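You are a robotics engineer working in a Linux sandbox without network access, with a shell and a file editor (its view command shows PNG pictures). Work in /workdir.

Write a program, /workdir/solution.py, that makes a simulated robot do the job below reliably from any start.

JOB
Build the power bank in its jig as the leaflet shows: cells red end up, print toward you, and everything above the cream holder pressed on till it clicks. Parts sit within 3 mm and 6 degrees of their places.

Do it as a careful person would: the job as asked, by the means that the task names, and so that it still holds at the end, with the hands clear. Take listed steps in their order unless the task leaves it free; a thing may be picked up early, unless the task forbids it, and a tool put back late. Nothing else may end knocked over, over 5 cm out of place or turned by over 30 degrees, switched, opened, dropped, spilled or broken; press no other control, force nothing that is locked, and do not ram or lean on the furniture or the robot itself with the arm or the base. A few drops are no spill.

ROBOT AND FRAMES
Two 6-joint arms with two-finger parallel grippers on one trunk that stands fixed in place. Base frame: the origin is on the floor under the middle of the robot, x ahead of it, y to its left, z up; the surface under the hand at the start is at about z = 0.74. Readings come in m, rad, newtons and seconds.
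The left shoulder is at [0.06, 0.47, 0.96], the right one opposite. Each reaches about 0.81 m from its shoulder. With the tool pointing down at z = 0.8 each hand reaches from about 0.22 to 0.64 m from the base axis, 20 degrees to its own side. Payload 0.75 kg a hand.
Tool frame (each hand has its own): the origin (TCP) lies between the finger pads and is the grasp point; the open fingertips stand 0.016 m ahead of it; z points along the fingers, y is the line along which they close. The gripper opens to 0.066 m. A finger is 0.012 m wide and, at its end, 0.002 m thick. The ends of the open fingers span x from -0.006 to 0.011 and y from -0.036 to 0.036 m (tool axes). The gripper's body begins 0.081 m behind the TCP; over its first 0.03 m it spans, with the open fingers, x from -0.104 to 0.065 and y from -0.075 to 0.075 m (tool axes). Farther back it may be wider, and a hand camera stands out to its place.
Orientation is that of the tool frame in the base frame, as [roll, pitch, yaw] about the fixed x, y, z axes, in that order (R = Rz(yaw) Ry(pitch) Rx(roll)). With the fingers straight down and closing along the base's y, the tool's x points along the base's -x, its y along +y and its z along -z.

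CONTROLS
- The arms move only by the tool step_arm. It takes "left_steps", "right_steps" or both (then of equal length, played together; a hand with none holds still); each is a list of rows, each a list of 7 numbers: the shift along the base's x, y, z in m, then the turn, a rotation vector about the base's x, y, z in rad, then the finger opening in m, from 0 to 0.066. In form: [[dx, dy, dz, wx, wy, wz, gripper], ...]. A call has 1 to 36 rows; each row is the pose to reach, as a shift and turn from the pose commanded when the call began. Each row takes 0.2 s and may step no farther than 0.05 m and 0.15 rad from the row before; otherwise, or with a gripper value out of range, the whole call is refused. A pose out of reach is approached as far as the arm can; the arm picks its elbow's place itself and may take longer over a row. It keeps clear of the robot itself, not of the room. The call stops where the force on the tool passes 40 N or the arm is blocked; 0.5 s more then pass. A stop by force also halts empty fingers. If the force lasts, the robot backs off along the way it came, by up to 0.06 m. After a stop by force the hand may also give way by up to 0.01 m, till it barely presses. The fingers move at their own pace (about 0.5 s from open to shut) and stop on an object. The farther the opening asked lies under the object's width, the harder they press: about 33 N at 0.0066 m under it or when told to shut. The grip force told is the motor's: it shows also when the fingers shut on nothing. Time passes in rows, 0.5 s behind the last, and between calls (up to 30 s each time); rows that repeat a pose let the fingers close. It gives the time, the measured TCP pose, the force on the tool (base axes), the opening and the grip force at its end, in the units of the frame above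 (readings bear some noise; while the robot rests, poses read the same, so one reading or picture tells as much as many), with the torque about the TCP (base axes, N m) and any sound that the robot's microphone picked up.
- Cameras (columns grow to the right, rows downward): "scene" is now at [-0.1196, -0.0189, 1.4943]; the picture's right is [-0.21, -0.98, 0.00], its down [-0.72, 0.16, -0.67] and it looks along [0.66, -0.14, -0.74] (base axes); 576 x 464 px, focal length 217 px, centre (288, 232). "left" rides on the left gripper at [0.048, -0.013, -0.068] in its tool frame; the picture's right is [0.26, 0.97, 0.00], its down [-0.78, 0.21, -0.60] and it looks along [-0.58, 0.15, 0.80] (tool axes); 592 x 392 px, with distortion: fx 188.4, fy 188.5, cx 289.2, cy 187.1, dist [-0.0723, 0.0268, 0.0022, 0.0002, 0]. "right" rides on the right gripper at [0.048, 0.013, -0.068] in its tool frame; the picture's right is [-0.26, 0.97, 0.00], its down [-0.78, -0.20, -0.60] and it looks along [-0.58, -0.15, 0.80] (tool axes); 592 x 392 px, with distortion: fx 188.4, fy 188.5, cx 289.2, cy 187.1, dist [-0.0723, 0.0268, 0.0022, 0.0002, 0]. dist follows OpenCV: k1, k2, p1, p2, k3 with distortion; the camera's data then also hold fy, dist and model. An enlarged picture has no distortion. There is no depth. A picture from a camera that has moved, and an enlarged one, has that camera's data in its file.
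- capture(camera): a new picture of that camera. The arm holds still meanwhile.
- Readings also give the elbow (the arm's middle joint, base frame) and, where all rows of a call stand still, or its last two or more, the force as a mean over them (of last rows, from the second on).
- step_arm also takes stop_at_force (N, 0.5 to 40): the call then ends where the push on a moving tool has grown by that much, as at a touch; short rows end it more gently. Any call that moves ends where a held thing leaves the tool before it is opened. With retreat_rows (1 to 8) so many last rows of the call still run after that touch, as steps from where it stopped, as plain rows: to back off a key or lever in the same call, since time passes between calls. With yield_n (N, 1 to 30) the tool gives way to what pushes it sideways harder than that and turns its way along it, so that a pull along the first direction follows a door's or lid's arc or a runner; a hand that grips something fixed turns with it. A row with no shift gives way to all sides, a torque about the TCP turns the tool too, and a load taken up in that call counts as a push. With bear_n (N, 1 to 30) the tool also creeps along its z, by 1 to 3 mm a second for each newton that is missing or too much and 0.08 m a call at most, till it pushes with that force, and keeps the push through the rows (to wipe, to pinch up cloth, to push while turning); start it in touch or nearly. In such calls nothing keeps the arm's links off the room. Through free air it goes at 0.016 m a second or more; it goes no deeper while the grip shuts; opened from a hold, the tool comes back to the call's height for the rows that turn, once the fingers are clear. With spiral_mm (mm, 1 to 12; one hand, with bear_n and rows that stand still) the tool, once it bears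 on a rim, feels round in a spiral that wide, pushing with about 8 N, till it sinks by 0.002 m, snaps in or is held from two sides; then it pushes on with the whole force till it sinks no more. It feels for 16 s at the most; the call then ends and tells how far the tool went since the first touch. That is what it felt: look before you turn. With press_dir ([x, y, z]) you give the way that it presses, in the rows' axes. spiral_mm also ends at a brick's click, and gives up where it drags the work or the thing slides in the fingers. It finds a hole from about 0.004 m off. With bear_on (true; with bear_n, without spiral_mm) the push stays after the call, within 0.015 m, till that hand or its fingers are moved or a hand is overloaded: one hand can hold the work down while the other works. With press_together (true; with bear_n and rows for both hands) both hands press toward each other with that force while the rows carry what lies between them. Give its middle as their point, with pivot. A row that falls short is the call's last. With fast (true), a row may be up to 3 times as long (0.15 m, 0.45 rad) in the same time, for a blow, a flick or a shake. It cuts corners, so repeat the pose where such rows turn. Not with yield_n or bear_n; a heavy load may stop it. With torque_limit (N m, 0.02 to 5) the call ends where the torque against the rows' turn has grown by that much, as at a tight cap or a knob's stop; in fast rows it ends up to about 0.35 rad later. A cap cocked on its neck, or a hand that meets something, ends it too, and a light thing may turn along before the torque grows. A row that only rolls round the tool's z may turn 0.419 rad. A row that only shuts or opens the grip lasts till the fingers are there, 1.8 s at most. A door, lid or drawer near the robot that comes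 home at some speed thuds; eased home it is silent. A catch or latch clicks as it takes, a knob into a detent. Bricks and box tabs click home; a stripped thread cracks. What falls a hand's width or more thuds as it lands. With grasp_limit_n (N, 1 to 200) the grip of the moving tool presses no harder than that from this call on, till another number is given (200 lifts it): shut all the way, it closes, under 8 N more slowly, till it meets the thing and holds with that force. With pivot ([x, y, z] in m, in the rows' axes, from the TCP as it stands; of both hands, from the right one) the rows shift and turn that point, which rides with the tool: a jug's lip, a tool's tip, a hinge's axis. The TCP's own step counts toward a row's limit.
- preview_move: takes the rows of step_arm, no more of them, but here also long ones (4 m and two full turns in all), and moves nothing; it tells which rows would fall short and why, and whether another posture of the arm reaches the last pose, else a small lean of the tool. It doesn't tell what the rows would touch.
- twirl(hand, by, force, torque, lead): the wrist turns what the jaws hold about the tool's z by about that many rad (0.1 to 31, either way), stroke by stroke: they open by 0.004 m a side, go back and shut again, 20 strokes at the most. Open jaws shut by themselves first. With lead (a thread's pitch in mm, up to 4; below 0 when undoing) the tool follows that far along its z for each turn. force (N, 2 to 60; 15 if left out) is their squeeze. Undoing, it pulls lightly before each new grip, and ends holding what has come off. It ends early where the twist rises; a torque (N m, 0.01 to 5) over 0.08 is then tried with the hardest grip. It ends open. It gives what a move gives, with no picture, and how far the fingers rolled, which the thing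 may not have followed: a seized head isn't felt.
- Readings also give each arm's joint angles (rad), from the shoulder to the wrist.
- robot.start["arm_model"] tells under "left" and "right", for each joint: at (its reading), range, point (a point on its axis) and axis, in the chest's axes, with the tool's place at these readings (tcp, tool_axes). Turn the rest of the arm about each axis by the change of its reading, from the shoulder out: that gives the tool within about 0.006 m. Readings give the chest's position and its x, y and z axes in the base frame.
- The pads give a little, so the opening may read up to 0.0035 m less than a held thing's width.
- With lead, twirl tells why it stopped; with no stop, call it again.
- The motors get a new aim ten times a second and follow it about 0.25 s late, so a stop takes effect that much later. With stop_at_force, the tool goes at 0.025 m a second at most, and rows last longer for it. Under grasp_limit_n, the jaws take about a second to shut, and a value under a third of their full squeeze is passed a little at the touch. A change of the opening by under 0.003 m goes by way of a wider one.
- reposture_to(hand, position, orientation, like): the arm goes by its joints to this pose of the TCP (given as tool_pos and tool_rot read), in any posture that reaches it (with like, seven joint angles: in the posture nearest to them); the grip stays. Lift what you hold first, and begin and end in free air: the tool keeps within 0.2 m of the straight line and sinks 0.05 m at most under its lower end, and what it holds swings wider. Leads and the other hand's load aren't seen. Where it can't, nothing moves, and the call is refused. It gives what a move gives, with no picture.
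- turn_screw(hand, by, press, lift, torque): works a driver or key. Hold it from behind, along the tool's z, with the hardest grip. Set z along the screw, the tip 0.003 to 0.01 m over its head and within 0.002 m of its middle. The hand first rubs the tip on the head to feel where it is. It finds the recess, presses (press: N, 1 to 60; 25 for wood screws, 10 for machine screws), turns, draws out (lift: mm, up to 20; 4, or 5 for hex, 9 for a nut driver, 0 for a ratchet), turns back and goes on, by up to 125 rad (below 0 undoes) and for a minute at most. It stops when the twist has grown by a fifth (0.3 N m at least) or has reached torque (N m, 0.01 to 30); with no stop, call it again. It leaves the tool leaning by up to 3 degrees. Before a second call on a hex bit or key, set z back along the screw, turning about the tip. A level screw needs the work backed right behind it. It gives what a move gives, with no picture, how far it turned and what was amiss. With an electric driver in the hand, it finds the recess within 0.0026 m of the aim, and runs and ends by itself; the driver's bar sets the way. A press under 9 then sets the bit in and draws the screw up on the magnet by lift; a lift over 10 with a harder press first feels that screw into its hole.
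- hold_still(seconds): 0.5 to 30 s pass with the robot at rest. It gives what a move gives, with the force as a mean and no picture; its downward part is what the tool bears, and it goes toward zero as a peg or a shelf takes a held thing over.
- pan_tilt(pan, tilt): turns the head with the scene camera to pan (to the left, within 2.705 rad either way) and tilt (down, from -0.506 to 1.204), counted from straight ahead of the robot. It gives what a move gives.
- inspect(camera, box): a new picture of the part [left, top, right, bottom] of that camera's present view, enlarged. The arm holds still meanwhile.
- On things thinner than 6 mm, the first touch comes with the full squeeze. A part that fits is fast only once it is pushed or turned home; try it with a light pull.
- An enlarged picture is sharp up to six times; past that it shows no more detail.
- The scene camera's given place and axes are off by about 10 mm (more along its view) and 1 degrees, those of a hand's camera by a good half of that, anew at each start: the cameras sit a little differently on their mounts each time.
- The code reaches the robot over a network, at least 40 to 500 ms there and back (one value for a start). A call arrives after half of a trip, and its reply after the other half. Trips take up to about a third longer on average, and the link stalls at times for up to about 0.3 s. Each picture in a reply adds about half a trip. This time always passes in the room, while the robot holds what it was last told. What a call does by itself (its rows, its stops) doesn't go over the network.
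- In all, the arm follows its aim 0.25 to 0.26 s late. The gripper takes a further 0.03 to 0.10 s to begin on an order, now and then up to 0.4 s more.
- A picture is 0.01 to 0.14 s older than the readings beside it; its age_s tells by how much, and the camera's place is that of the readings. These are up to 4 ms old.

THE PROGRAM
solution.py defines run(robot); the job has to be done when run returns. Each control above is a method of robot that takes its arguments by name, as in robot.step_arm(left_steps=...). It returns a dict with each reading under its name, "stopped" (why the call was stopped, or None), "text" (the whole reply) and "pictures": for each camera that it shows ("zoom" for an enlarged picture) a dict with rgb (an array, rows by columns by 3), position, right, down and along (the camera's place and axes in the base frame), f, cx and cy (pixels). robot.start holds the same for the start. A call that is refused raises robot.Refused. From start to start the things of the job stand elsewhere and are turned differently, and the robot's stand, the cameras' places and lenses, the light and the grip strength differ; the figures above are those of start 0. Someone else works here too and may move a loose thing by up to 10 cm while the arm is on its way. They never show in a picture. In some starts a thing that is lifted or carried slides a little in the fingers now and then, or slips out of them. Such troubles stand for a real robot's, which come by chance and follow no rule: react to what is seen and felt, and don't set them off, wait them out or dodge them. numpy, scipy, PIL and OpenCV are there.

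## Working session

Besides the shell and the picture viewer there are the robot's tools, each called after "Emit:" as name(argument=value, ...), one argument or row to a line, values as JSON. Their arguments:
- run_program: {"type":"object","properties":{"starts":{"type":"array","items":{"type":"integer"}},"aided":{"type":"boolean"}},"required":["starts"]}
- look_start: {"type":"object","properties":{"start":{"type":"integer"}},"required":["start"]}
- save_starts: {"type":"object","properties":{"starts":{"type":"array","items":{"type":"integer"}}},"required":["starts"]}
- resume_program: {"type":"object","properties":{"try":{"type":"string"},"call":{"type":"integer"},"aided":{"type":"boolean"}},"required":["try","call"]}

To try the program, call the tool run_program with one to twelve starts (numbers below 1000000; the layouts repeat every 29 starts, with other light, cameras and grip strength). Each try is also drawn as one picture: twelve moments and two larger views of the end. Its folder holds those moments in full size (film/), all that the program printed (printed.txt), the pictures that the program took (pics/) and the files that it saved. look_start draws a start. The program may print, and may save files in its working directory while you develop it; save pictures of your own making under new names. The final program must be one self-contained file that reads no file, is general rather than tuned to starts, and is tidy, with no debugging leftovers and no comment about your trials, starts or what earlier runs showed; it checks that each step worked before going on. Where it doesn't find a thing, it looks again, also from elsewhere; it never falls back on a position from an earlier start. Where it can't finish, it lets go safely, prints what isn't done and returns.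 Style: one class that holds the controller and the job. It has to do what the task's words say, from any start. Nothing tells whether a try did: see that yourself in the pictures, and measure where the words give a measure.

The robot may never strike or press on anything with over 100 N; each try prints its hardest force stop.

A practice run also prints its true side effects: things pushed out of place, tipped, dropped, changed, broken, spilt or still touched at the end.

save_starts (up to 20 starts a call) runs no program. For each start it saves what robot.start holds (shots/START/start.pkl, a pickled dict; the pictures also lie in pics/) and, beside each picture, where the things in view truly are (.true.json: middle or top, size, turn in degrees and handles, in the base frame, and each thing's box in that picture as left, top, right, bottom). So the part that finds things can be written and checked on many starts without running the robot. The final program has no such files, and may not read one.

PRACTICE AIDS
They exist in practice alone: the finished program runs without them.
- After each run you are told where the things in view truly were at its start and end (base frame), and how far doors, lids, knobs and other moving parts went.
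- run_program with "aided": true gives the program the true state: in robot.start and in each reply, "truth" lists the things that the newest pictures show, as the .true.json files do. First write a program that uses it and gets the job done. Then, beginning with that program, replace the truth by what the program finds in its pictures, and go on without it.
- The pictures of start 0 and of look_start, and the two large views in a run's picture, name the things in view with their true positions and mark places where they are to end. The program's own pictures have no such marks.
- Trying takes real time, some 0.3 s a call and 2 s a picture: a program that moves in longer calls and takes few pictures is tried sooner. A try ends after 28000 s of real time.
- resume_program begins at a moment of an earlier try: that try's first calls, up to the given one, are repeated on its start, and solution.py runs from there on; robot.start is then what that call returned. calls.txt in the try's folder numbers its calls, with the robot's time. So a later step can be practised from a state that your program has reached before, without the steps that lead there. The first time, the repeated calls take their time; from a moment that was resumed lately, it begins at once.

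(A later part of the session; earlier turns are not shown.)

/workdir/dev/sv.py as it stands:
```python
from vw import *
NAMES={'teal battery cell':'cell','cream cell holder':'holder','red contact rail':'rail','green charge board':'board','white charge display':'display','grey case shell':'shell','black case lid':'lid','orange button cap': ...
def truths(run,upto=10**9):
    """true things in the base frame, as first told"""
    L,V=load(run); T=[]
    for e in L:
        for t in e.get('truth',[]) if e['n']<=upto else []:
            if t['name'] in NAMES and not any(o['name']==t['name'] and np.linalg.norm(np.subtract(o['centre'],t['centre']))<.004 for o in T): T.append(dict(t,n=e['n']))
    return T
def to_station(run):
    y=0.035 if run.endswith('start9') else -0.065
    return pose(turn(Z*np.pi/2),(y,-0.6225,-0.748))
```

```bash
cd /workdir/src; cat d_arm.py e_parts.py
```

```text
# ---------------------------------------------------------------- arms and hands
# Joint angles are kept as the right arm counts them; the left arm's readings are mirrored.

AXES = (Z, Y, Y, Z, Y, Z)
LINKS = np.array([(0, 0, 0), (0.05955, 0, 0.3), (0, 0, 0.3), (0, 0, 0), (0, 0, 0), (0, 0, 0.1997)])
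LOWEST = np.array([-3.054, -1.815, 0.197, -3.054, -1.833, -3.054])
HIGHEST = np.array([3.054, 1.222, 3.107, 3.054, 2.199, 3.054])
READ = [0, 1, 3, 4, 5, 6]
STIFFNESS = np.array([43, 265, 227, 10, 37, 10.4])
# How far a joint's aim must lead it, in rad: for the weight that it bears (per N m), and for friction.
SAG = np.array([0, 3.15, 2.3, 17, 12, 30]) * 1e-3
DRAG = np.array([3.5, 4, 8, 3.5, 2, 4]) * 1e-3
LOADED_DRAG = np.array([0, 1.25, 0, 0, 0, 0]) * 1e-3
WIDEST = 0.066
MOUNT = pose(Rotation.from_matrix([[-0.2557, -0.776, -0.5766], [0.9668, -0.2052, -0.1526], [0, -0.5964, 0.8027]]).as_matrix(), (0.0475, 0.0127, -0.068))
PAD = np.array([2.2, 0, 16]) * MM
TIP_EDGES = np.array([(-2.8, 0, 16), (7.1, 0, 16), (2.2, -2, 16), (2.2, 2, 16)]) * MM
# Sections of a finger (y counts outward from the gap) and of the hand behind it: z, x and y spans.
FINGER = (((16, (-2.8, 7.1), (0, 2)), (-40, (-22.6, 17.8), (5.7, 26.6))),
          ((-40, (-24, 24), (5.7, 29)), (-81, (-32, 33), (5.7, 40))))
PALM = (((-81, (-22, 33), (-75, 75)), (-110, (-22, 33), (-75, 75))),
        ((-85, (-104, -22), (-25, 25)), (-135, (-104, -22), (-25, 25))),
        ((-62, (40, 65), (-26, 26)), (-90, (33, 65), (-26, 26))),
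        ((-110, (-38, 38), (-40, 40)), (-230, (-35, 35), (-35, 35))))


def chain(joints):
    """The tool's pose, and each joint's axis and a point on it, in the shoulder's frame."""
    rot, at = np.broadcast_to(np.eye(3), joints.shape[:-1] + (3, 3)), np.zeros(joints.shape[:-1] + (3,))
    axes, points = [], []
    for angle, axis, link in zip(np.moveaxis(joints, -1, 0), AXES, LINKS):
        axes.append(rot @ axis)
        points.append(at)
        rot = rot @ turn(np.multiply.outer(angle, axis))
        at = at + rot @ link
    return pose(rot, at), np.stack(axes, -2), np.stack(points, -2)


def jacobian(joints, point=(0, 0, 0)):
    """How a point of the tool shifts and turns with each joint."""
    tool, axes, points = chain(joints)
    return np.vstack([np.cross(axes, carry(tool, point) - points).T, axes.T])


def weight_torques(joints):
    tool, axes, points = chain(joints)
    loads = ((2, 0.8, 0.7 * points[2]), (3, 0.75, 0.45 * points[2] + 0.55 * points[3]), (6, 0.7, carry(tool, [-0.012, 0, -0.11])))
    return sum(9.81 * mass * (np.cross(centre - points, -Z) * axes).sum(1) * (np.arange(6) < bearers) for bearers, mass, centre in loads)


def joint_solutions(tool):
    """Both wrist postures that give a tool pose in the shoulder's frame; NaN where it is too far."""
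    wrist = tool[..., :3, 3] - LINKS[5, 2] * tool[..., :3, 2]
    upper, fore, kink = np.linalg.norm(LINKS[1]), LINKS[2, 2], np.arctan2(LINKS[1, 0], LINKS[1, 2])
    cosine = (np.square(wrist).sum(-1) - upper ** 2 - fore ** 2) / (2 * upper * fore)
    bend = np.arccos(np.clip(cosine, -1, 1))
    swing = np.arctan2(wrist[..., 1], wrist[..., 0])
    lean = np.arctan2(np.hypot(wrist[..., 0], wrist[..., 1]), wrist[..., 2]) - np.arctan2(fore * np.sin(bend), upper + fore * np.cos(bend))
    rest = turn(np.multiply.outer(-lean - bend, Y)) @ turn(np.multiply.outer(-swing, Z)) @ tool[..., :3, :3]
    both = [np.stack([swing, lean - kink, bend + kink, np.arctan2(s * rest[..., 1, 2], s * rest[..., 0, 2]),
                      s * np.arccos(np.clip(rest[..., 2, 2], -1, 1)), np.arctan2(s * rest[..., 2, 1], -s * rest[..., 2, 0])], -1) for s in (1, -1)]
    return np.where((cosine < 1)[..., None, None], np.stack(both, -2), np.nan)


def leeway(joints):
    """How far a posture is from the joints' limits and from a straight elbow or wrist; 0.3 is well enough."""
    limits = np.minimum(joints - LOWEST, HIGHEST - joints).min(-1)
    return np.nan_to_num(np.minimum(np.minimum(4 * limits, joints[..., 2] - LOWEST[2]), 2 * np.abs(joints[..., 4]) - 0.1), nan=-1)


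def joints_for(tool, counted, shift, angle):
    """The joint angles that agree best with a read tool pose and with the coarser joint readings."""
    weight = np.linalg.inv(spread(shift, angle))
    rows = jacobian(counted)
    return counted + np.linalg.solve(rows.T @ weight @ rows + np.eye(6) / 0.0007 ** 2, rows.T @ weight @ offset(chain(counted)[0], tool))


def section_solid(sections, side=1, gap=0.0):
    return solid([(x, side * (y + gap), z) for z, xs, ys in sections for x in xs for y in ys], None, 0.5)


def fingers_shape(width):
    """The fingers at an opening, with the edges that the hand's own camera sees."""
    gap, pieces = width / MM / 2, []
    for side in (-1, 1):
        pieces += [section_solid(sections, side, gap) for sections in FINGER]
        back, front, outer = (np.array(ends) * [1, side, 1] + side * gap * Y for ends in (
            [(-2.8, -0.1, 16), (-19.1, 4.45, -30)], [(7.15, 0, 16), (15.75, 4.95, -30)], [(7, 1.95, 16), (16.15, 22.2, -30)]))
        inside, top = unit([0, -side, -0.1]), unit([1, 0, 0.3])
        pieces += [line(*back, inside, unit([-1, 0, 0.25])), line(*front, inside, top),
                   line(*outer, top, unit([0, side, 0.35])), line(back[0], front[0], inside, Z)]
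    return shape(pieces)


def skin(sections, first, last):
    """Points on a solid's front and sides, from first to last mm apart, each with the margin it needs."""
    near, far = (np.array([z, *xs, *ys], float) for z, xs, ys in sections)
    rows, along = [], 0.0
    while along < 1.001:
        z, x0, x1, y0, y1 = near + along * (far - near)
        step = first + along * (last - first)
        xs, ys = np.linspace(x0, x1, count(x1 - x0 + step, step)), np.linspace(y0, y1, count(y1 - y0 + step, step))
        rows += [(x, y, z, 0.3 * (step - 2.5)) for x in xs for y in ys if along == 0 or x in (x0, x1) or y in (y0, y1)]
        along += step / (near[0] - far[0])
    return np.array(rows) * MM


PALM_SHAPE = shape([section_solid(sections) for sections in PALM])
WRIST_SHAPE = shape(box(130, 130, (-280, -140), None)[-1:])
FOREARM_SHAPE = shape(box(80, 80, (-40, 330), None)[-1:])
FINGER_SKIN = np.vstack([skin(FINGER[0], 2.5, 10), skin(FINGER[1], 16, 20)])
PALM_SKIN = np.vstack([skin(sections, step, step) for sections, step in zip(PALM, (20, 20, 14, 30))])
SKIN = np.vstack([FINGER_SKIN, FINGER_SKIN * [1, -1, 1, 1], PALM_SKIN])
SWAY = np.repeat([0.5, -0.5, 0], [len(FINGER_SKIN), len(FINGER_SKIN), len(PALM_SKIN)])


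def hand_gaps(tools, widths, solids):
    """How far hands at these poses and openings stay from the solids."""
    local = SKIN[:, :3] + np.multiply.outer(np.multiply.outer(widths, SWAY), Y)
    return (distances(carry(tools, local), solids) - SKIN[:, 3]).min(-1)
# ---------------------------------------------------------------- the station and the parts
# The station's frame has its origin on the mat under the middle of the jig, x to the robot's right,
# y away from it and z up. A part's frame lies the same way when it is seated, with z = 0 at its foot.

TABLE = -8 * MM
AREA = np.array([(-0.6, -0.45), (0.6, 0.18)])
CELL_SPOTS = [(x, y) for y in (22, -22) for x in (-39, -13, 13, 39)]
PORTS = (-37, -17, 3)

BASE = shape(
    box(116, 68, (3.6, 22), "black", 0.1), *[bore(x, y, 22, 19.05) for x, y in CELL_SPOTS],
    *[rod(x, 0, (22, 56), 7.6, "black", 0, (1,)) + rod(x, 0, (56, 68), 4.5, "black", 0, ()) for x in (-52.5, 52.5)])
STATION = shape(
    box(800, (-215, 105), (-8, -0.1), "mat", 1),
    *[box(x, 84, (0, 3.3), "silver", 0.1) for x in both_sides(63.6, 72)],
    *[box(x, y, (0, 3.3), "silver", 0.1) for x in both_sides(30, 63.6) for y in both_sides(38.9, 46)],
    *[box(around(-282, 196), around(y, 32), (0, 16), "grey", 0.3) for y in (-110, -175)],
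    *[box(around(-190, 84), around(y, 20), (0, 14), "grey", 0.3) + bore(-216, y, 14, 5.7) + bore(-164, y, 14, 5.7) for y in (20, -40)],
    box(around(-70, 80), around(-160, 26), (0, 10), "grey", 0.3), window(-70, -160, 10, 25.2, 5.7),
    box(around(45, 32), around(-160, 26), (0, 10), "grey", 0.3), window(45, -160, 10, 14, 5.2),
    *[box(around(x, 26), around(-170, 20), (0, 12), "grey", 0.3) + window(x, -170, 12, 13.3, 5.6) for x in (115, 160, 205)],
    *[box(around(x, 7), around(-15, 70), (0, 7), "black", 0.3) for x in (-361, -309)],
    box(116, 68, (3.6, 22), "black", 0.1), *[bore(x, y, 22, 19.05) for x, y in CELL_SPOTS])
MAT, FIXTURES = shape(STATION.solids[:1]), shape(STATION.solids[1:])
# The table, the leaflet and the walls; the platform that bears the arms is given in the robot's frame.
ROOM = shape(*[box(*spans, None)[-1:] for spans in ((1800, (-700, 400), (-200, -8)), ((-262, 245), (121, 220), (-8, 330)),
                                                    ((-900, -700), (-700, 400), (-8, 900)), (1800, (290, 400), (-8, 900)))])
WALLS = shape(ROOM.solids[1:])
PLATFORM = shape(box((-300, 185), 1300, (700, 840), None)[-1:])

SHAPES = dict(
    cell=shape(rod(0, 0, (0, 65), 18.5, "teal", 2.5), patch(20, 20, (55.5, 61.5), "red"), disc(65.15, 13.9, "red"), disc(65.15, 6.6, "silver"), patch(14, 14, 1, None, True)),
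    holder=shape(box(114, 66, (0, 7), "cream"), box(39.8, 13.9, (7, 16.8), "cream"), window(0, 0, 16.8, 25, 5.2),
                 *[bore(x, y, 7, 19.9) for x, y in CELL_SPOTS], *[bore(x, 0, 7, 5.7) for x in (-52.5, 52.5)],
                 *[bore(x, y, 7, 4.5) for x in (-26, 26) for y in (-22, 22)]),
    rail=shape(box(100, 12, (12.5, 21), "red", 0.8), *[rod(x, 0, (0.4, 12.5), 3.8, "silver", 1, (-1,)) for x in (-26, 26)],
               *[window(x, 0, 12.2, 9, 9, -1, "silver") + bore(x, 0, 21, 4) for x in (-39, -13, 13, 39)]),
    board=shape(box(96, 27, (7.1, 8.6), "green"), box(24, 4.5, (0, 7.1), "black"),
                *[box(around(x, 14.4), 7, (8.6, 23), "silver") + window(x, 0, 23, 12.7, 4.9) for x in PORTS],
                box(around(24, 18), 7.7, (8.6, 15.7), "black"), box(around(41.8, 6.5), 6.5, (8.6, 13.1), "silver"),
                rod(41.8, 0, (13.1, 24.7), 3.2, "black", 1, (1,))),
    display=shape(box(20, 18, (6.5, 15.5), "white", 0.7), box(12, 3.5, (0, 6.5), "gold", 0.4), window(0, 0, 15.5, 17.8, 15.85, 1, "black"),
                  window(0, -6.4, 15.5, 15.8, 1.4, 1, "azure")),
    shell=shape(*[box(124, y, (0, 88), "slate") for y in both_sides(35.6, 38)], *[box(x, 76, (0, 88), "slate") for x in both_sides(59.6, 62)]),
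    lid=shape(box(124, 76, (5, 8), "black", 0.2), box(118.5, 70, (0, 5), "black"), box(55, around(19.2, 11), (5, 21.5), "black", 3),
              *[window(x, 0, 8, 15.7, 8.5) for x in PORTS], window(23.9, 0, 8, 18.8, 16.5), bore(41.6, 0, 8, 11.8)),
    button=shape(rod(0, 0, (0, 14), 10, "orange", 0.9)),
    plug=shape(box(16, 9, (12, 20), "white", 0.8), box(12, 4.6, (0.5, 12), "white", 0.2)))


ROUND = pose(turn(np.outer(np.arange(0, 360, 15) * DEG, Z)))
HALF_TURN = ROUND[12]
STRIPE = np.array([(x, -6.4, 15.5) for x in np.linspace(-7, 7, 15)]) * MM
PRINT = np.array([(x, -38, z) for z in range(44, 62, 2) for x in np.linspace(-30, 30, 100)]) * MM
UPRIGHT, ON_FRONT, ON_BACK, ON_TOP = pose(turn(np.outer(np.array([0, 90, -90, 180]) * DEG, X)))
ON_LEFT, ON_RIGHT = pose(turn(np.outer(np.array([-90, 90]) * DEG, Y)))
# The ways in which a loose part may lie, as turns in degrees from upright.
TILTS = {name: [a * X for a in about_x] + [a * Y for a in about_y] for name, about_x, about_y in (
    ("cell", (0, 90, 180), ()), ("holder", (0,), ()), ("rail", (0, 90, 180), ()), ("board", (0, 30, -30, 130, -130, 180), ()),
    ("display", (0, 50, -50, 90, -90, 180), (50, -50, 90, -90)), ("shell", (0,), ()), ("lid", (0,), ()), ("button", (0, 90), ()), ("plug", (0, 85, 180), (85,)))}
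# Where the fingertips press a part home.
PRESSES = dict(rail=[(-26, 0, 21), (26, 0, 21)], board=[(3, 0, 23)], display=[(0, 0, 15.5)], shell=[(0, -36.7, 88), (0, 36.7, 88)],
               lid=[(0, -12, 8)], button=[(0, 0, 14)], plug=[(0, 0, 20)])
SPARES = np.array([2.2, 4, 7]) * MM
LEANS = pose(turn(np.outer(np.array([0, 4, 8, 12]) * DEG, X)))
RUN_IN, LIFT, HOVER, SHORT = 40 * MM, 40 * MM, 12 * MM, 1.8 * MM


def gap_cost(gaps):
    return np.where(gaps > -1.2 * MM, 10 * np.exp(-np.maximum(gaps / (1.2 * MM), -1)), np.inf)


def cheapest(costs, most=25):
    order = np.argsort(costs)[:most]
    return order[np.isfinite(costs[order])]


def pinch(at, axis, width, bite=2, cost=0.0, skews=(0,), angles=range(0, 360, 15)):
    """Grasps, from all sides, that close along an axis on a point; the tips pass it by bite."""
    rows = []
    for angle in angles:
        z = turn(axis * angle * DEG) @ (X if axis is Z else -Z)
        for y in (axis, -axis):
            for skew in skews:
                rot = np.column_stack([np.cross(y, z), y, z]) @ turn(X * skew * DEG)
                rows.append((pose(rot, np.array(at) * MM + rot @ (bite * MM * Z - PAD)), width * MM, cost + 0.1 * abs(skew)))
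    return rows


def part(name, seats, entry, release, slopes, turns, rests, *pinches):
    """What there is to know of a kind of part.

    Its mating begins entry mm over the seat, with its foot sloping by so many degrees along x and y;
    from release mm it may be let go. It looks alike after its turns, and lies safely on its rests."""
    body = SHAPES[name]
    grasps, widths, costs = map(np.array, zip(*[row for rows in pinches for row in rows]))
    own = placed((body, EYE))
    free, dense = hand_gaps(grasps, widths, own) > -1.2 * MM, surface(body, 3000).points
    for width in set(widths):
        free[widths == width] &= distances(carry(inverse(grasps[widths == width]), dense), placed((fingers_shape(width), EYE)), MM).min(1) > -0.7 * MM
    end_on = (np.linalg.norm(carry(grasps, MOUNT[:3, 3] * [1, 0, 1])[:, :2], axis=1) < 0.018) & (body.size[2] > 3 * body.size[0])
    grasps, widths, costs = grasps[free], widths[free], (costs + 2 * end_on)[free]
    room = [np.min([hand_gaps(grasps @ pose(at=-back * Z), np.minimum(widths + 2 * spare, WIDEST), own) for back in (0, 0.008, 0.02)], 0) for spare in SPARES]
    attitudes = []
    for m in (pose(turn(np.outer(np.arange(0, 360, 7.5 if body.size.max() > 0.03 else 15) * DEG, Z)))[:, None] @ pose(turn(np.array(TILTS[name]) * DEG))).reshape(-1, 4, 4):
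        if not attitudes or apart(Record(turns=turns), m, np.array(attitudes)).min() > 4 * DEG:
            attitudes.append(m)
    return Record(name=name, presses=PRESSES.get(name, []), attitudes=np.array(attitudes), colour=body.solids[0].colour, shape=body, seats=pose(at=np.array(seats) * MM), entry=entry * MM, release=release * MM, slopes=np.array(slopes) * DEG, turns=turns, rests=rests,
                  grasps=grasps, widths=widths, costs=costs, passes={}, room=np.array(room), points=np.vstack([s.corners for s in body.solids] + [body.edges[::4, :3]]),
                  middle=body.middle, size=body.size, skin=surface(body, 500))


HALF = range(0, 181, 15)
CELL = part("cell", [(x, y, 4) for x, y in CELL_SPOTS], 18, 8, (3, 4), ROUND, [UPRIGHT],
            *[pinch((0, 0, z), X, 18.5, bite, angles=HALF) for z, bite in ((57, 3), (36, 4), (14, 4))])
HOLDER = part("holder", [(0, 0, 56)], 13, 5, (0, 0), ROUND[::12], [UPRIGHT],
              pinch((0, 0, 13.5), X, 39.8, 1), *[pinch((x, 0, 13.5), Y, 13.9, 1, cost=0.02 * x) for x in (0, 13)])
RAIL = part("rail", [(0, y, 56.8) for y in (22, -22)], 5.8, 3, (0, 0), ROUND[::12], [ON_FRONT, ON_TOP],
            pinch((44, 0, 18), Y, 12, cost=1, skews=(0, -5, 5)), *[pinch((x, 0, 17.5), Y, 12, cost=0.015 * x) for x in (0, 26)],
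            *[pinch((x, 0, 16.7), Z, 8.8, cost=0.015 * x) for x in (0, 13, 41)])
BOARD = part("board", [(0, 0, 65.7)], 7, 3, (1.5, 5), ROUND[:1], [UPRIGHT],
             pinch((-17, 0, 19), X, 54.4, 1), *[pinch((x, 0, 17.5), Y, 7, cost=0.015 * abs(x)) for x in PORTS],
             *[pinch((x, 0, 7.85), Y, 27, 4, cost=1) for x in (-30, 30)], *[pinch((x, y, 7.85), Z, 1.5, 1, cost=1.5) for x in (-30, 30) for y in (-9, 9)])
DISPLAY = part("display", [(24, 0, 75.4)], 6, 3, (3, 5), ROUND[:1], [ON_FRONT, ON_BACK, ON_TOP, ON_LEFT, ON_RIGHT],
               pinch((0, 0, 12), X, 20, 0), pinch((0, 0, 12), Y, 18, 0), pinch((0, 0, 2.5), Y, 3.5, cost=1), *[pinch((0, y, 10.7), Z, 9.5, 0, cost=1) for y in (-6, 6)])
SHELL = part("shell", [(0, 0, 3.6)], 60, 8, (0, 0), ROUND[:1], [UPRIGHT],
             *[pinch((x, y, 79), X, 2.6, cost=0.03 * abs(y)) for x in (-60.7, 60.7) for y in (-18, 0, 18)],
             *[pinch((x, y, 79), Y, 2.6, cost=0.03 * abs(x)) for x in (-30, 0, 30) for y in (-36.7, 36.7)])
LID = part("lid", [(0, 0, 86.6)], 5, 3, (1.5, 2), ROUND[:1], [UPRIGHT],
           pinch((0, 19.2, 16), X, 55, 1), *[pinch((x, 19.2, 16), Y, 11, cost=0.02 * abs(x)) for x in (-18, 0, 18)])
BUTTON = part("button", [(41.8, 0, 82.4)], 12, 8, (3, 4), ROUND, [UPRIGHT, ON_TOP],
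              pinch((0, 0, 10), X, 10, angles=HALF), pinch((0, 0, 5), X, 10, angles=HALF), pinch((0, 0, 7), Z, 14, 1, cost=1, angles=(0,)))
PLUG = part("plug", [(x, 0, 83.6) for x in PORTS], 5, 3, (3, 5), ROUND[::12], [ON_FRONT, ON_TOP],
            pinch((0, 0, 16.5), X, 16, 1), pinch((0, 0, 16), Y, 9, 1), pinch((0, 0, 4), Y, 4.7, 1, cost=1), pinch((0, 0, 10), Z, 19.7, 1, cost=1))
PARTS = (CELL, HOLDER, RAIL, BOARD, DISPLAY, SHELL, LID, BUTTON, PLUG)
```

```bash
cd /workdir/src; cat f_job.py
```

```text
# ---------------------------------------------------------------- the controller

LEARNING = np.array([0.5, 0.6, 0.35, 0.15, 0.15, 0.15])
PARKED = np.array([-0.15, -0.45, 1.75, 0, 1.6, 0])


class Snag(Exception):
    """A step did not work out."""


class PowerBankBuilder:
    def __init__(self, robot):
        self.robot = robot
        self.random = np.random.default_rng(0)
        self.arms = [self.new_arm("right", 1), self.new_arm("left", -1)]
        self.lenses = robot.start["pictures"]
        self.room = pose(turn(Z * np.pi / 2), (-0.065, -0.6225, -0.748))
        self.head = EYE
        self.things = []
        self.mat_colours = {}
        self.most_found = np.inf
        self.sounds = []
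        self.note(robot.start)

    # ------------------------------------------------------------ talking to the robot

    @staticmethod
    def new_arm(name, side):
        mirror = np.diag([1, side, 1, 1]) @ MOUNT @ np.diag([side, 1, 1, 1])
        return Record(name=name, signs=np.array([side, 1, 1, side, 1, side]), shoulder=np.array([0.06, -0.47 * side, 0.96]),
                      mount=mirror, eye=mirror, base=EYE, bias=np.zeros(6), sightings=[], trim=np.zeros((2, 6)), ways=np.zeros(6),
                      width=WIDEST, held=None)

    def note(self, reply):
        """Takes in a reply's readings."""
        self.sounds += [sound for sound in ("snap", "pop") if sound in (reply.get("heard") or "")]
        for arm in self.arms:
            if arm.name + "_tool_pos" in reply:
                rot = Rotation.from_euler("xyz", reply[arm.name + "_tool_rot"]).as_matrix()
                arm.counted = np.array(reply[arm.name + "_joint angles"])[READ] * arm.signs
                arm.joints = joints_for(pose(rot, reply[arm.name + "_tool_pos"] - arm.shoulder), arm.counted, 0.08 * MM, 0.002)
                arm.opening = reply[arm.name + "_gripper_width"]
                if arm.held:
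                    arm.held.pose = self.tool(arm) @ inverse(arm.grasp)
        return reply

    def call(self, control, mover=None, aim=None, **arguments):
        """Runs one of the robot's controls, keeping track of the moving arm's aim and of what the hands hold."""
        reply = self.note(getattr(self.robot, control)(**arguments))
        if mover:
            mover.aim = mover.joints if "commanded pose is now" in (reply["stopped"] or "") else aim
        for arm in self.arms:
            if arm.held and arm.opening < 0.6 * arm.grip_width - 2 * MM:
                thing, arm.held = arm.held, None
                self.forget(thing)
                raise Snag("the %s slipped out of the fingers" % thing.part.name)
        return reply

    def other(self, arm):
        return self.arms[arm is self.arms[0]]

    def tool(self, arm, joints=None):
        """The tool's true pose in the station's frame."""
        return arm.base @ chain((arm.joints if joints is None else joints) + arm.bias)[0]

    def postures(self, arm, tools):
        return joint_solutions(inverse(arm.base) @ tools) - arm.bias

    def posture_near(self, arm, tools, joints):
        """Of the two postures for each tool pose, the one nearer to these joints."""
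        both = self.postures(arm, tools)
        first = np.abs(both[..., 0, :] - joints).sum(-1) < np.abs(both[..., 1, :] - joints).sum(-1)
        return np.where(first[..., None], both[..., 0, :], both[..., 1, :])

    # ------------------------------------------------------------ moving

    def lead(self, arm, joints, ways):
        """How far the joints' aims must lead them so that they move these ways (-1 to 1)."""
        torques = weight_torques(joints)
        trim = np.where(ways > 0, arm.trim[1], arm.trim[0])
        return ways * (DRAG + LOADED_DRAG * np.abs(torques)) - SAG * torques + np.abs(ways) * trim

    def play(self, arm, aims, width=None, **options):
        """Plays joint aims as rows of step_arm."""
        arm.width = arm.width if width is None else float(np.clip(width, 0, WIDEST))
        start = chain(arm.aim)[0]
        rows = np.c_[offset(start, chain(np.array(aims))[0]), np.full(len(aims), arm.width)]
        reply = self.call("step_arm", arm, aims[-1], **{arm.name + "_steps": rows.tolist()}, **options)
        return reply

    def grip(self, arm, width, **options):
        return self.play(arm, [arm.aim], width, **options)

    def swing(self, arm, joints, splits=2):
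        """Goes to a posture through free air, in shorter swings if the robot refuses a long one."""
        ways = np.sign(joints - arm.joints)
        aim = np.clip(joints + self.lead(arm, joints, 0.7 * ways), LOWEST + 0.005, HIGHEST - 0.005)
        tool = chain(aim)[0]
        try:
            self.call("reposture_to", arm, aim, hand=arm.name, position=(tool[:3, 3] + arm.shoulder).tolist(),
                      orientation=Rotation.from_matrix(tool[:3, :3]).as_euler("xyz").tolist(), like=np.insert(aim * arm.signs, 2, 0).tolist())
            arm.ways = ways
            arm.trim *= 0.5
        except self.robot.Refused:
            if splits:
                for stop in ((arm.joints + joints) / 2, joints):
                    self.swing(arm, stop, splits - 1)
            else:
                rows = int(np.abs(joints - arm.joints).sum() / 0.06) + 2
                self.follow(arm, np.linspace(arm.joints, joints, min(rows, 35))[1:], learn=False)

    def follow(self, arm, path, width=None, learn=True):
        """Leads the joints along a path, taking up each joint's slack where it turns back."""
        start = last = arm.joints
        lag, aims, driven = arm.aim - arm.joints, [], np.zeros(6, bool)
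        for joints in path:
            moving = np.abs(joints - last) > 0.0005
            arm.ways = np.where(moving, np.sign(joints - last), arm.ways)
            driven |= moving
            lag = np.where(driven, self.lead(arm, joints, arm.ways), lag)
            if not aims:
                aims.append(start + lag)
            aims.append(joints + lag)
            last = np.where(moving, joints, last)
        reply = self.play(arm, aims, width)
        if learn:
            missing = LEARNING * np.clip(arm.aim - arm.joints - self.lead(arm, arm.joints, arm.ways), -0.008, 0.008)
            telling = np.maximum(np.abs(arm.joints - start), np.abs(last - start)) > 0.003
            arm.trim[(arm.ways > 0).astype(int), np.arange(6)] += np.where(driven & telling, missing, 0)
        return reply

    def straight(self, arm, start, goal, pace):
        """The joint path from a posture straight to a tool pose, in steps of pace metres at most."""
        begin = self.tool(arm, start)
        step = offset(begin, goal)
        rows = int(np.clip(np.ceil(max(np.linalg.norm(step[:3]), 0.2 * np.linalg.norm(step[3:])) / pace), 1, 34))
        return self.posture_near(arm, nudged(begin, np.outer(np.arange(1, rows + 1) / rows, step)), start)

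    def glide(self, arm, goal, pace=8 * MM, width=None, learn=True):
        path = self.straight(arm, arm.joints, goal, pace)
        if leeway(path).min() < 0:
            raise Snag("the way leads out of reach")
        return self.follow(arm, path, width, learn)

    def settle(self, arm, goal, tolerance, point=PAD, tries=4):
        """Corrects the arm until a point of the tool is where the goal has it, within a tolerance along x, y and z."""
        scale = np.r_[np.broadcast_to(tolerance, 3), [0.025] * 3]
        for attempt in range(tries + 1):
            tool = self.tool(arm)
            miss = np.r_[carry(goal, point) - carry(tool, point), offset(tool, goal)[3:]] / scale
            if np.linalg.norm(miss) < 1 or attempt == tries:
                return np.linalg.norm(miss)
            rows = np.kron(np.eye(2), arm.base[:3, :3]) @ jacobian(arm.joints + arm.bias, point) / scale[:, None]
            self.follow(arm, [arm.joints + np.linalg.solve(rows.T @ rows + np.eye(6) / 0.025 ** 2, rows.T @ miss)])

    def arm_solids(self, arm):
        """The hand, the forearm and what the hand holds, as (shape, pose) pairs."""
        _, axes, points = chain(arm.joints + arm.bias)
        forearm = arm.base @ pose(np.column_stack([np.cross(axes[2], axes[3]), axes[2], axes[3]]), points[2])
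        return self.hand_solids(arm) + [(FOREARM_SHAPE, forearm)] + ([(arm.held.part.shape, arm.held.pose)] if arm.held else [])

    def put(self, thing, m):
        """Takes a thing to be at this pose, also within the hand that holds it."""
        thing.pose = m
        for arm in self.arms:
            if arm.held is thing:
                arm.grasp = inverse(m) @ self.tool(arm)

    def lying(self, but=None):
        """The things that no hand holds, as (shape, pose) pairs."""
        return [(thing.part.shape, thing.pose) for thing in self.things if thing is not but and all(thing is not arm.held for arm in self.arms)]

    def obstacles(self, but=None, arm=None):
        """All that is in a hand's way; with an arm, the other arm too."""
        return placed((ROOM, EYE), (PLATFORM, self.room), (STATION, EYE), (BASE, EYE), *self.lying(but), *(self.arm_solids(self.other(arm)) if arm else []))

    def arm_gaps(self, arm, joints, solids):
        """How far the arm and its load stay from the solids in these postures."""
        tools, _, points = chain(joints + arm.bias)
        tools, points = arm.base @ tools, carry(arm.base, points)
        forearm = points[:, 2:3] + np.linspace(0, 1, 8)[:, None] * (points[:, 3:4] - points[:, 2:3])
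        gaps = np.minimum(hand_gaps(tools, arm.opening, solids), distances(forearm, solids, 0.07).min(1) - 0.045)
        if arm.held:
            gaps = np.minimum(gaps, distances(carry(tools @ inverse(arm.grasp), arm.held.part.points), solids).min(1))
        return gaps

    def way_to(self, arm, goal, solids):
        """Postures by way of which the arm gets to the goal without touching anything."""
        start = arm.joints
        ends = self.arm_gaps(arm, np.array([start, goal]), solids)
        tips = self.tool(arm, np.array([start, goal]))[:, :3, 3]

        def free(a, b, margin):
            path = np.linspace(a, b, int(np.abs(b - a).max() / 0.04) + 3)
            away = np.linalg.norm(self.tool(arm, path)[:, None, :3, 3] - tips, axis=2)
            return (self.arm_gaps(arm, path, solids) > np.minimum((ends - MM + 0.12 * away).min(1), margin)).all()

        def raised(joints, by):
            return np.clip(joints + by * np.array([0, -1, 0.25, 0, 0, 0]), LOWEST + 0.05, HIGHEST - 0.05)

        for margin in (16 * MM, 8 * MM):
            routes = [[], [raised((start + goal) / 2, 0.2)], [raised((start + goal) / 2, 0.45)]]
            routes += [[raised(start, by), raised(goal, by)] for by in (0.12, 0.25, 0.5, 0.8)]
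            routes += [[raised(end, self.random.uniform(0.05, 0.7)) + self.random.normal(0, 0.12, 6) * [1, 0, 1, 1, 1, 0] for end in (start, goal)] for _ in range(25)]
            for route in routes:
                stops = np.clip([start] + route + [goal], LOWEST, HIGHEST)
                if all(free(a, b, margin) for a, b in zip(stops, stops[1:])):
                    return stops
        raise Snag("there is no free way for the %s arm" % arm.name)

    def travel(self, arm, goal):
        """Takes the arm to a posture, in swings that stay near straight lines."""
        stops = self.way_to(arm, goal, self.obstacles(arm=arm))
        for a, b in zip(stops, stops[1:]):
            for pieces in range(1, 6):
                tips = self.tool(arm, np.linspace(a, b, 8 * pieces + 1))[:, :3, 3]
                bows = np.array([tips[8 * i:8 * i + 9] - np.linspace(tips[8 * i], tips[8 * i + 8], 9) for i in range(pieces)])
                if np.linalg.norm(bows, axis=2).max() < 0.13 and bows[..., 2].min() > -0.03:
                    break
            for joints in np.linspace(a, b, pieces + 1)[1:]:
                self.swing(arm, joints)

    def park(self, arm):
        if np.abs(arm.joints - PARKED).max() > 0.1:
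            self.travel(arm, PARKED)

    # ------------------------------------------------------------ looking

    def hand_solids(self, arm):
        return [(body, self.tool(arm)) for body in (fingers_shape(arm.opening), PALM_SHAPE)]

    def look(self, arm, points=None):
        """A picture from a hand's camera (the scene camera, without an arm), enlarged to frame the points."""
        name = arm.name if arm else "scene"
        lens = self.lenses[name]
        size = np.array(lens["rgb"].shape[1::-1])
        low, high = np.zeros(2), size
        if points is not None:
            local = carry(inverse(self.tool(arm) @ arm.eye if arm else self.head), points.reshape(-1, 3))
            flat = np.clip(local[:, :2] / np.maximum(local[:, 2:], 0.01), -1.6, 1.6)
            k1, k2 = lens.get("dist", (0, 0))[:2]
            square = np.square(flat).sum(1, keepdims=True)
            pixels = np.clip(lens["f"] * flat * (1 + k1 * square + k2 * square ** 2) + [lens["cx"], lens["cy"]], 0, size)
            span = size * np.clip((np.ptp(pixels, axis=0) / size).max(), 1 / 6, 1)
            low = np.clip((pixels.min(0) + pixels.max(0) - span) / 2, 0, size - span)
            high = low + span
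        pic = picture(self.call("inspect", camera=name, box=np.r_[low, high].round().astype(int).tolist())["pictures"]["zoom"])
        if arm:
            arm.joints = joints_for(shifted(pic.pose @ inverse(arm.mount), -arm.shoulder), arm.counted, 0.08 * MM, 0.001)
        pic.pose = self.tool(arm) @ arm.eye if arm else self.head
        pic.hands = [body for each in self.arms for body in self.arm_solids(each)[:1 if each is arm else 3]]
        pic.name, pic.blockers = name, placed(*pic.hands).planes
        return pic

    def look_at(self, arm, thing, also=np.zeros((0, 3))):
        """A picture of a thing and of some more points, with all that may hide the thing."""
        middle = carry(thing.pose, thing.part.middle)
        pic = self.look(arm, np.vstack([middle + (carry(thing.pose, thing.part.points) - middle) * 1.15, middle + 0.02 * np.r_[np.eye(3), -np.eye(3)], also]))
        pic.blockers = np.vstack([placed(*pic.hands, *self.lying(thing), (BASE, EYE)).planes, placed((FIXTURES, EYE)).planes])
        return pic

    def vantages(self, arm, target, distance, zeniths=(0, 50 * DEG), n=1500):
        """Postures from which the hand's camera sees a point above the fingertips."""
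        zenith, azimuth, roll = self.random.uniform([zeniths[0], -np.pi, -np.pi], [zeniths[1], np.pi, np.pi], (n, 3)).T
        rot = turn(np.outer(azimuth, Z)) @ turn(np.outer(np.pi + zenith, Y)) @ turn(np.outer(roll, Z))
        cameras = pose(rot @ turn(-0.38 * X), target - distance * rot[:, :, 2])
        joints = self.postures(arm, cameras @ inverse(arm.eye)).reshape(-1, 6)
        return joints[leeway(joints) > 0.4]

    # ------------------------------------------------------------ calibration

    def find_station(self):
        """Finds the station with the scene camera, and so where the robot stands."""
        told = picture(self.lenses["scene"]).pose
        for cover in (spread([0.05, 0.03, 0.01], [0.02, 0.02, 0.03]), spread(0.005, 0.01)):
            self.head = self.room @ told
            self.stand()
            pic = self.look(None, STATION.corners[0] * 1.1)
            found = locate(STATION, EYE, pic, cover, 20000)
            self.head = inverse(found.pose) @ self.head
            step = offset(found.pose, EYE)
            self.room = pose(turn(step[5] * Z), step[:3] * [1, 1, 0]) @ self.room
        self.stand()
        pic.pose = self.head
        self.balance(pic)
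        return found

    def stand(self):
        for arm in self.arms:
            arm.base = self.room @ pose(at=arm.shoulder)

    def find_fingers(self, arm):
        """Finds how the hand's camera sits, from the fingers in its pictures."""
        found = Record(pose=EYE, cover=about(spread(6 * MM, 0.008), EYE, arm.mount[:3, 3]))
        for width in (0.03, WIDEST):
            self.grip(arm, width)
            pic = self.look(arm, carry(self.tool(arm), np.array([(0, y, z) for y in (-0.04, 0.04) for z in (-0.025, 0.03)])))
            pic.pose, pic.blockers = arm.mount, pic.blockers[:0]
            found = locate(fingers_shape(arm.opening), found.pose, pic, found.cover + spread(0.2 * MM, 0.001), 4000)
        arm.eye = inverse(found.pose) @ arm.mount
        arm.fingers = inverse(arm.eye), np.linalg.inv(np.linalg.cholesky(found.cover + spread(0.2 * MM, 0.002)))
        return found

    def sight_station(self, arm):
        """Takes the station in the hand camera's view as one more measurement of the arm."""
        pic = self.look(arm)
        doubt = 0.15 if len(arm.sightings) > 3 else 1
        found = locate(STATION, EYE, pic, about(spread(0.015 * doubt, 0.04 * doubt), EYE, pic.pose[:3, 3]), 5000)
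        if found.match > 0.45 and found.seen > 80:
            self.balance(pic)
            cover = found.cover + about(spread(0.3 * MM, 0.0015), EYE, pic.pose[:3, 3])
            arm.sightings.append((arm.joints, inverse(pic.pose) @ found.pose, np.linalg.inv(np.linalg.cholesky(cover))))
            self.adjust(arm)
        return found

    def adjust(self, arm):
        """Fits the joints' zeros, the camera's mount and the shoulder's place to all sightings."""
        joints, stations, weights = map(np.array, zip(*arm.sightings))
        eye, base = inverse(arm.fingers[0]), self.room @ pose(at=arm.shoulder)
        usual = np.array([0.01] * 3 + [0.04] * 3 + [0.015, 0.015, 0.004, 0.004, 0.004, 0.02])

        def misfit(p):
            arm.bias, arm.base, arm.eye = p[:6], nudged(base, p[6:12]), nudged(EYE, p[12:]) @ eye
            misses = weights @ offset(EYE, self.tool(arm, joints) @ arm.eye @ stations)[..., None]
            return np.r_[misses.ravel(), p[:12] / usual, arm.fingers[1] @ p[12:]]

        return misfit(least_squares(misfit, np.zeros(18), loss="soft_l1", f_scale=2, x_scale=0.01, diff_step=None, max_nfev=30).x)

    def calibrate(self, arm):
        side = arm.signs[0]
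        for x, y in ((150, -150), (0, 0), (50, -100), (-50, -150), (0, 0), (150, -100), (-70, -100), (0, -50)):
            target = np.array([x if side > 0 else -x - 180, y, 0]) * MM
            joints = self.vantages(arm, target, 0.3)
            tools = self.tool(arm, joints)
            joints = joints[(carry(tools, SKIN[::4, :3])[..., 2].min(1) > 0.14) & (hand_gaps(tools, WIDEST, placed((ROOM, EYE))) > 0.015)]
            novelty = np.min([np.linalg.norm(np.sin((joints - before[0]) / 2), axis=1) for before in arm.sightings or [(PARKED,)]], axis=0)
            self.swing(arm, joints[np.argmax(novelty - 0.08 * np.abs(joints - arm.joints).sum(1))])
            self.sight_station(arm)
        self.swing(arm, PARKED)

    def prepare(self):
        self.stand()
        for arm in self.arms:
            self.swing(arm, PARKED)
        print(round(self.find_station().match, 2), self.room[:3, 3])  #D
        for arm in self.arms:
            found = self.find_fingers(arm)
            self.calibrate(arm)
            arm.home = arm.base
            print(arm.name, round(found.match, 2), len(arm.sightings), round(self.adjust(arm).std(), 2))  #D
        self.midline = np.mean([arm.home[0, 3] for arm in self.arms])
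```

```bash
cd /workdir/src; cat g_plan.py j_job.py; cat ../dev/ideal.py
```

```text
    # ------------------------------------------------------------ planning grasps
    # A part gets from grasp to grasp by being set down on the table or by being handed over.
    # Costs stand for risk; they are infinite for what can't be done.

    def reach_costs(self, arm, *tools):
        """The cost of passing through these tool poses, for both wrist postures."""
        joints = self.postures(arm, np.array(tools))
        room = np.where(np.abs(np.diff(joints, axis=0)).max((0, -1)) < 0.9, leeway(joints).min(0), 0)
        return np.where(room > 0.1, (0.3 / np.maximum(room, 0.1)) ** 2, np.inf)

    def pick_costs(self, arm, tools, widths, room, solids):
        """The cost of coming to these tool poses and of lifting from them, and the opening to come with."""
        back = tools @ pose(at=-RUN_IN * Z)
        costs = self.reach_costs(arm, back, tools, shifted(tools, LIFT * Z)).min(-1)
        ok = np.flatnonzero(np.isfinite(costs) & (carry(tools, PALM_SHAPE.corners.reshape(-1, 3))[..., 2].min(1) > TABLE))
        run_in = np.minimum(*[hand_gaps(tools[ok] @ pose(at=-by * Z), widths[ok] + 2 * SPARES[1], solids) for by in (0.015, RUN_IN)])
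        ok, run_in = ok[run_in > -MM], run_in[run_in > -MM]
        openings = np.minimum(widths[ok] + 2 * SPARES[:, None], WIDEST)
        risks = np.array([gap_cost(np.minimum(hand_gaps(tools[ok], opening, solids), run_in)) + gap_cost(own[ok]) for opening, own in zip(openings, room)])
        total, best = np.full(len(tools), np.inf), widths.copy()
        total[ok], best[ok] = costs[ok] + risks.min(0), openings[risks.argmin(0), np.arange(len(ok))]
        return total, best

    def pick_table(self, arm, part, poses, solids):
        """pick_costs for the part at each of these poses, each of its like turns and each grasp."""
        tools = (poses[:, None] @ part.turns)[:, :, None] @ part.grasps
        repeats = len(poses) * len(part.turns)
        costs, openings = self.pick_costs(arm, tools.reshape(-1, 4, 4), np.tile(part.widths, repeats), np.tile(part.room, repeats), solids)
        return costs.reshape(tools.shape[:3]), openings.reshape(tools.shape[:3])

    @staticmethod
    def slope(arm, part):
        """The turn that makes the far corner of the part's foot its lowest."""
        return np.cross(Z, np.r_[part.slopes * np.sign(-arm.base[:2, 3]), 0])

    def seat_costs(self, arm, part, seat, grasps, widths, solids):
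        """The poses in which the part may enter its seat (turned alike, leaning), and their cost with each grasp."""
        goals = (seat @ LEANS[:, None] @ part.turns).reshape(-1, 4, 4)
        tools = (goals[:, None] @ grasps).reshape(-1, 4, 4)
        sloping = (nudged(goals, np.r_[(part.entry + HOVER / 2) * Z, self.slope(arm, part)])[:, None] @ grasps).reshape(-1, 4, 4)
        costs = 3 * self.reach_costs(arm, shifted(tools, part.release / 2 * Z), sloping, shifted(sloping, -HOVER * Z)).min(-1)
        ok = np.flatnonzero(np.isfinite(costs))
        openings, high = np.tile(widths, len(goals))[ok] + 2 * SPARES[0], shifted(tools[ok], part.release * Z)
        costs[ok] += gap_cost(np.minimum(*[hand_gaps(high @ pose(at=-by * Z), openings, solids) for by in (0, 0.012)]))
        costs[ok] += 0.15 * gap_cost(np.maximum(hand_gaps(tools[ok], openings, solids), 0)) + 1.5 * (1 - tools[ok, 2, 0])
        return goals, costs.reshape(len(goals), -1) + 40 * np.abs(goals[:, 1:2, 2])

    @staticmethod
    def pass_costs(part, grasps, widths, taken):
        """The cost of handing the part from these grasps to the part's grasp number taken, for each like turn."""
        tools = (inverse(part.turns @ part.grasps[taken])[:, None] @ grasps).reshape(-1, 4, 4)
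        ok = np.flatnonzero(tools[:, 2, 2] < 0.35)
        taker = placed((fingers_shape(part.widths[taken] + 2 * SPARES[1]), EYE), (fingers_shape(part.widths[taken]), EYE), (PALM_SHAPE, EYE), (WRIST_SHAPE, EYE))
        costs = np.full(len(tools), np.inf)
        costs[ok] = 3 + 2 * gap_cost(np.minimum(*[hand_gaps(tools[ok], np.tile(widths, len(part.turns))[ok] + by, taker) for by in (0, 2 * SPARES[0])]) - MM)
        costs[ok] += 1 + tools[ok, 2, 2]
        return costs.reshape(len(part.turns), -1)

    def free_spot(self, part, solids, height=0.0):
        """A place over the table, between the arms, as far as may be from all things."""
        spots = np.array([(x, y, TABLE + 0.035) for x in np.arange(-0.12, 0.121, 0.02) for y in np.arange(-0.35, -0.245, 0.02)])
        spots[:, 0] += self.midline
        things = np.array([carry(m, body.corners.mean((0, 1))) for body, m in self.lying()] + [Z]).reshape(-1, 3)
        sizes = np.array([np.ptp(body.corners.reshape(-1, 3), axis=0).max() / 2 for body, _ in self.lying()] + [0])
        clear = (np.linalg.norm(spots[:, None, :2] - things[:, :2], axis=2) - sizes).min(1) - part.size.max() / 2
        reach = np.max([np.linalg.norm(spots[:, :2] - arm.base[:2, 3], axis=1) for arm in self.arms], 0)
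        return spots[np.argmax(np.minimum(clear, 0.04) + 0.3 * np.minimum(clear, 0.14) - 0.5 * np.maximum(reach, 0.53) - 0.1 * np.abs(spots[:, 1] + 0.3))] * [1, 1, 0]

    def resting_places(self, part, spot):
        """The part's safe poses on the table at a spot."""
        places = (ROUND[:, None] @ np.array(part.rests).reshape(-1, 4, 4))[:1 if len(part.turns) > 2 else None].reshape(-1, 4, 4)
        at = spot - carry(places, part.middle)
        at[:, 2] = TABLE - carry(places, part.points)[..., 2].min(1, initial=1)
        return shifted(places, at)

    def chart(self, thing, seat):
        """For each hand and grasp, what it still costs to get the thing to the seat."""
        part, solids = thing.part, self.obstacles(thing)
        places = self.resting_places(part, self.free_spot(part, solids))
        rest = np.array([self.pick_table(arm, part, places, solids)[0].min(1) for arm in self.arms])
        values = np.array([self.seat_costs(arm, part, seat, part.grasps, part.widths, solids)[1].min(0) for arm in self.arms]) + part.costs
        for _ in range(3):
            from_rest = 3 + (rest + values[:, None]).min((0, 2))
            better = (rest + from_rest[:, None]).min(1, initial=np.inf)
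            for giver in (0, 1):
                for taken in cheapest(values[1 - giver]):
                    if taken not in part.passes:
                        part.passes[taken] = self.pass_costs(part, part.grasps, part.widths, taken).min(0)
                    better[giver] = np.minimum(better[giver], part.passes[taken] + values[1 - giver, taken])
            values = np.minimum(values, better + part.costs)
        return Record(seat=seat, solids=solids, values=values, places=places, from_rest=3 + (rest + values[:, None]).min((0, 2)))

    def best_pick(self, thing, chart, arms=None):
        """The cheapest way to take up a thing that lies somewhere."""
        part, options = thing.part, []
        for index, arm in enumerate(self.arms):
            if arms is None or arm in arms:
                costs, openings = (table[0] for table in self.pick_table(arm, part, thing.pose[None], self.obstacles(thing)))
                costs = costs + chart.values[index] + self.random.uniform(0, thing.mishaps, costs.shape)
                like, i = np.unravel_index(costs.argmin(), costs.shape)
                options.append(Record(cost=costs[like, i], arm=arm, grasp=part.turns[like] @ part.grasps[i], width=part.widths[i], opening=openings[like, i]))
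        return min(options, key=lambda option: option.cost)

    def best_move(self, arm, chart):
        """What best to do next with the thing that the arm holds: seat it, set it down or hand it over."""
        part, grasp, width = arm.held.part, arm.grasp[None], np.array([arm.grip_width])
        goals, costs = self.seat_costs(arm, part, chart.seat, grasp, width, chart.solids)
        options = [Record(cost=costs.min(), action="seat", goal=goals[costs.argmin()])]
        goals = (chart.places[:, None] @ part.turns).reshape(-1, 4, 4)
        if len(goals):
            costs = self.pick_costs(arm, shifted(goals @ grasp, MM * Z), width.repeat(len(goals)), np.tile(SPARES[:, None], len(goals)), chart.solids)[0]
            costs += chart.from_rest.repeat(len(part.turns))
            options.append(Record(cost=costs.min(), action="rest", goal=goals[costs.argmin()]))
        values = chart.values[int(arm is self.arms[0])]
        for taken in cheapest(values, 40):
            costs = self.pass_costs(part, grasp, width, taken)[:, 0] + values[taken] + self.random.uniform(0, arm.held.mishaps)
            options.append(Record(cost=costs.min(), action="pass", grasp=part.turns[costs.argmin()] @ part.grasps[taken], width=part.widths[taken]))
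        return min(options, key=lambda option: option.cost)
    # ------------------------------------------------------------ the job

    def secure(self, arm, thing, seat, clicks):
        """Presses a thing that lies in its seat till it clicks."""
        part = thing.part
        self.inspect_seat((arm,), thing, seat)
        thing.seated = True
        for point in part.presses * 2:
            if self.clicks > clicks:
                break
            self.press(arm, carry(thing.pose, np.array(point) * MM), (6, 12, 18, 24, 30))
            self.inspect_seat((arm,), thing, seat)

    def mount(self, part, seat):
        """Finds a part, brings it to its seat and makes it fast there."""
        scene = self.survey(part)
        things = self.loose(part)
        if not things:
            raise Snag("no %s is to be seen" % part.name)
        if len(things) > 1:
            chart = self.chart(things[0], seat)
            things.sort(key=lambda thing: self.best_pick(thing, chart).cost + 2 * thing.mishaps)
        thing = things[0]
        self.examine(thing, scene)
        arm, goal = self.fetch(thing, seat)
        thing.mishaps += 1
        clicks = self.clicks
        self.insert(arm, goal, seat)
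        self.secure(arm, thing, seat, clicks)

    def free_hands(self):
        """Sets down what a hand still holds."""
        for arm in self.arms:
            if arm.held:
                self.glide(arm, shifted(self.tool(arm), 0.02 * Z))
                self.rest(arm)

    def steps(self):
        """The parts and their seats in the leaflet's order, those far from the nearer arm first."""
        shoulder = min((arm.home[:3, 3] for arm in self.arms), key=np.linalg.norm)
        return [(part, seat) for part in PARTS for seat in sorted(part.seats, key=lambda seat: -np.linalg.norm(seat[:3, 3] - shoulder))]

    def step(self, part, seat):
        for _ in range(4):
            try:
                self.mount(part, seat)
                return True
            except Snag as snag:
                print("Snag: %s." % snag)
                self.free_hands()
            finally:
                for arm in self.arms:
                    arm.base = arm.home
        return False
"""ideal.py [-v] starts... : the planner on surveyed layouts with a perfect robot"""
from sv import *
import _sol, time, traceback, os, builtins
VERB='-v' in sys.argv
if not VERB: _sol.print=lambda *a,**k:None
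def layout(s):
    runs=[r for r in ('029_start%d'%s,'028_start%d'%s) if os.path.exists('/workdir/runs/'+r)]
    job=job_from(runs[0]+'/final.pkl'); S=to_station(runs[0])
    if s==3: job.things=[t for t in job.things if np.linalg.norm(t.pose[:2,3]-[.312,-.087])>.02]+[mk(PLUG,257,112,-8,20)]
    if s==11: job.things.append(mk(PLUG,205,-115,0,40))
    for t in job.things:
        if t.part is CELL and t.pose[2,2]<-.9: t.pose=pose(at=np.r_[t.pose[:2,3],0])
    for o in truths(runs[0]):
        part=KIND[NAMES[o['name']]]; c=carry(S,np.array(o['centre']))
        if not any(t.part is part and np.linalg.norm(carry(t.pose,part.middle)-c)<.02 for t in job.things):
            R=turn(Z*(o['yaw']+90)*DEG)@turn(X*o['tilt']*DEG); job.things.append(Record(part=part,pose=pose(R,c-R@part.middle),mishaps=0,seated=False,faced=True))
    for t in job.things:
        t.faced=True
        if t.part is SHELL and t.pose[2,2]>.999: t.pose=shifted(t.pose,Z*((ground(carry(t.pose,t.part.points))-carry(t.pose,t.part.points)[:,2]).max()))
    return job
def mk(part,x,y,z,yaw): return Record(part=part,pose=pose(turn(Z*yaw*DEG),np.array([x,y,z])*MM),mishaps=0,seated=False,faced=True)
_sol.locate=lambda body,start,pic,cover,tries=0: Record(pose=start,seems=start,match=1.0,seen=99,cover=cover)
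class Bot:
    n=0
    class Refused(Exception): pass
class Ideal(PowerBankBuilder):
    def lead(self,arm,joints,ways): return np.zeros(6)
    def trace(self,*a): pass
    def moved(self,arm,j):
        self.robot.n+=1; arm.joints=arm.aim=np.array(j)
        if arm.held:
            arm.held.pose=self.tool(arm)@inverse(arm.grasp)
        return {'stopped':None,arm.name+'_force':0}
    def play(self,arm,aims,width=None,**o):
        if width is not None: arm.width=width; arm.opening=max(width,self.pending if width==0 else 0)
        return self.moved(arm,aims[-1])
    def swing(self,arm,joints,splits=2): self.moved(arm,joints)
    def look(self,arm,points=None):
        self.robot.n+=1; return Record(hands=[],pose=EYE,blockers=None)
    def face(self,*a): pass
    def survey(self,part):
        for a in self.arms: self.park(a)
        self.robot.n+=3; return []
    def examine(self,thing,scene): self.robot.n+=4
    def grasp(self,arm,thing,pick,*a):
        self.pending=pick.width; self.acts.append(('T' if self.other(arm).held else 'P')+arm.name[0]+('%.0f'%pick.cost if pick.cost>12 else '')+('~%d'%(pick.twist/DEG) if getattr(pick,'twist',0) else ''))
        try: return super().grasp(arm,thing,pick,*a)
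        finally: self.pending=0
    def set_down(self,arm,goal,*a):
        self.acts.append('R'+('' if arm.held.part is self.now else '('+arm.held.part.name+')')); return super().set_down(arm,goal,*a)
    def insert(self,arm,goal,seat):
        c=self.seat_costs(arm,arm.held.part,seat,arm.grasp[None],np.array([arm.grip_width]),self.obstacles())[1].min()
        self.acts.append('I%.0f'%c); thing=arm.held; super().insert(arm,goal,seat); thing.pose=seat
    def push(self,*a):
        self.robot.n+=2
        if not any(a.held for a in self.arms): self.sounds.append('snap')
def evaluate(s,only=None):
    job=layout(s); job.__class__=Ideal; job.robot=Bot(); job.sounds=[]; job.pending=0; out=[]; t0=time.time()
    for part,seat in job.steps():
        job.acts=[]; job.now=part
        if only and part.name not in only: ok=False
        else:
            if VERB: print('==',part.name)
            n=len(out); 
            try: job.mount(part,seat); ok=True
            except Snag as e: ok=False; job.acts.append('!!%s!!'%e)
            out.append(part.name[:2]+':'+''.join(a+',' for a in job.acts)[:-1])
        if not ok:
            t=next((a.held for a in job.arms if a.held),None) or min(job.loose(part),key=lambda t:-t.pose[0,3])
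            for a in job.arms: a.held=None; job.moved(a,PARKED); a.base=a.home
            t.pose=seat; t.seated=True
    print(s,'calls',job.robot.n,'cpu %.0f'%(time.time()-t0),' '.join(out),flush=True)
if __name__=='__main__':
    only=[a for a in sys.argv[1:] if a in KIND]
    for s in [int(a) for a in sys.argv[1:] if a.isdigit()] or range(19): evaluate(s,only)
```

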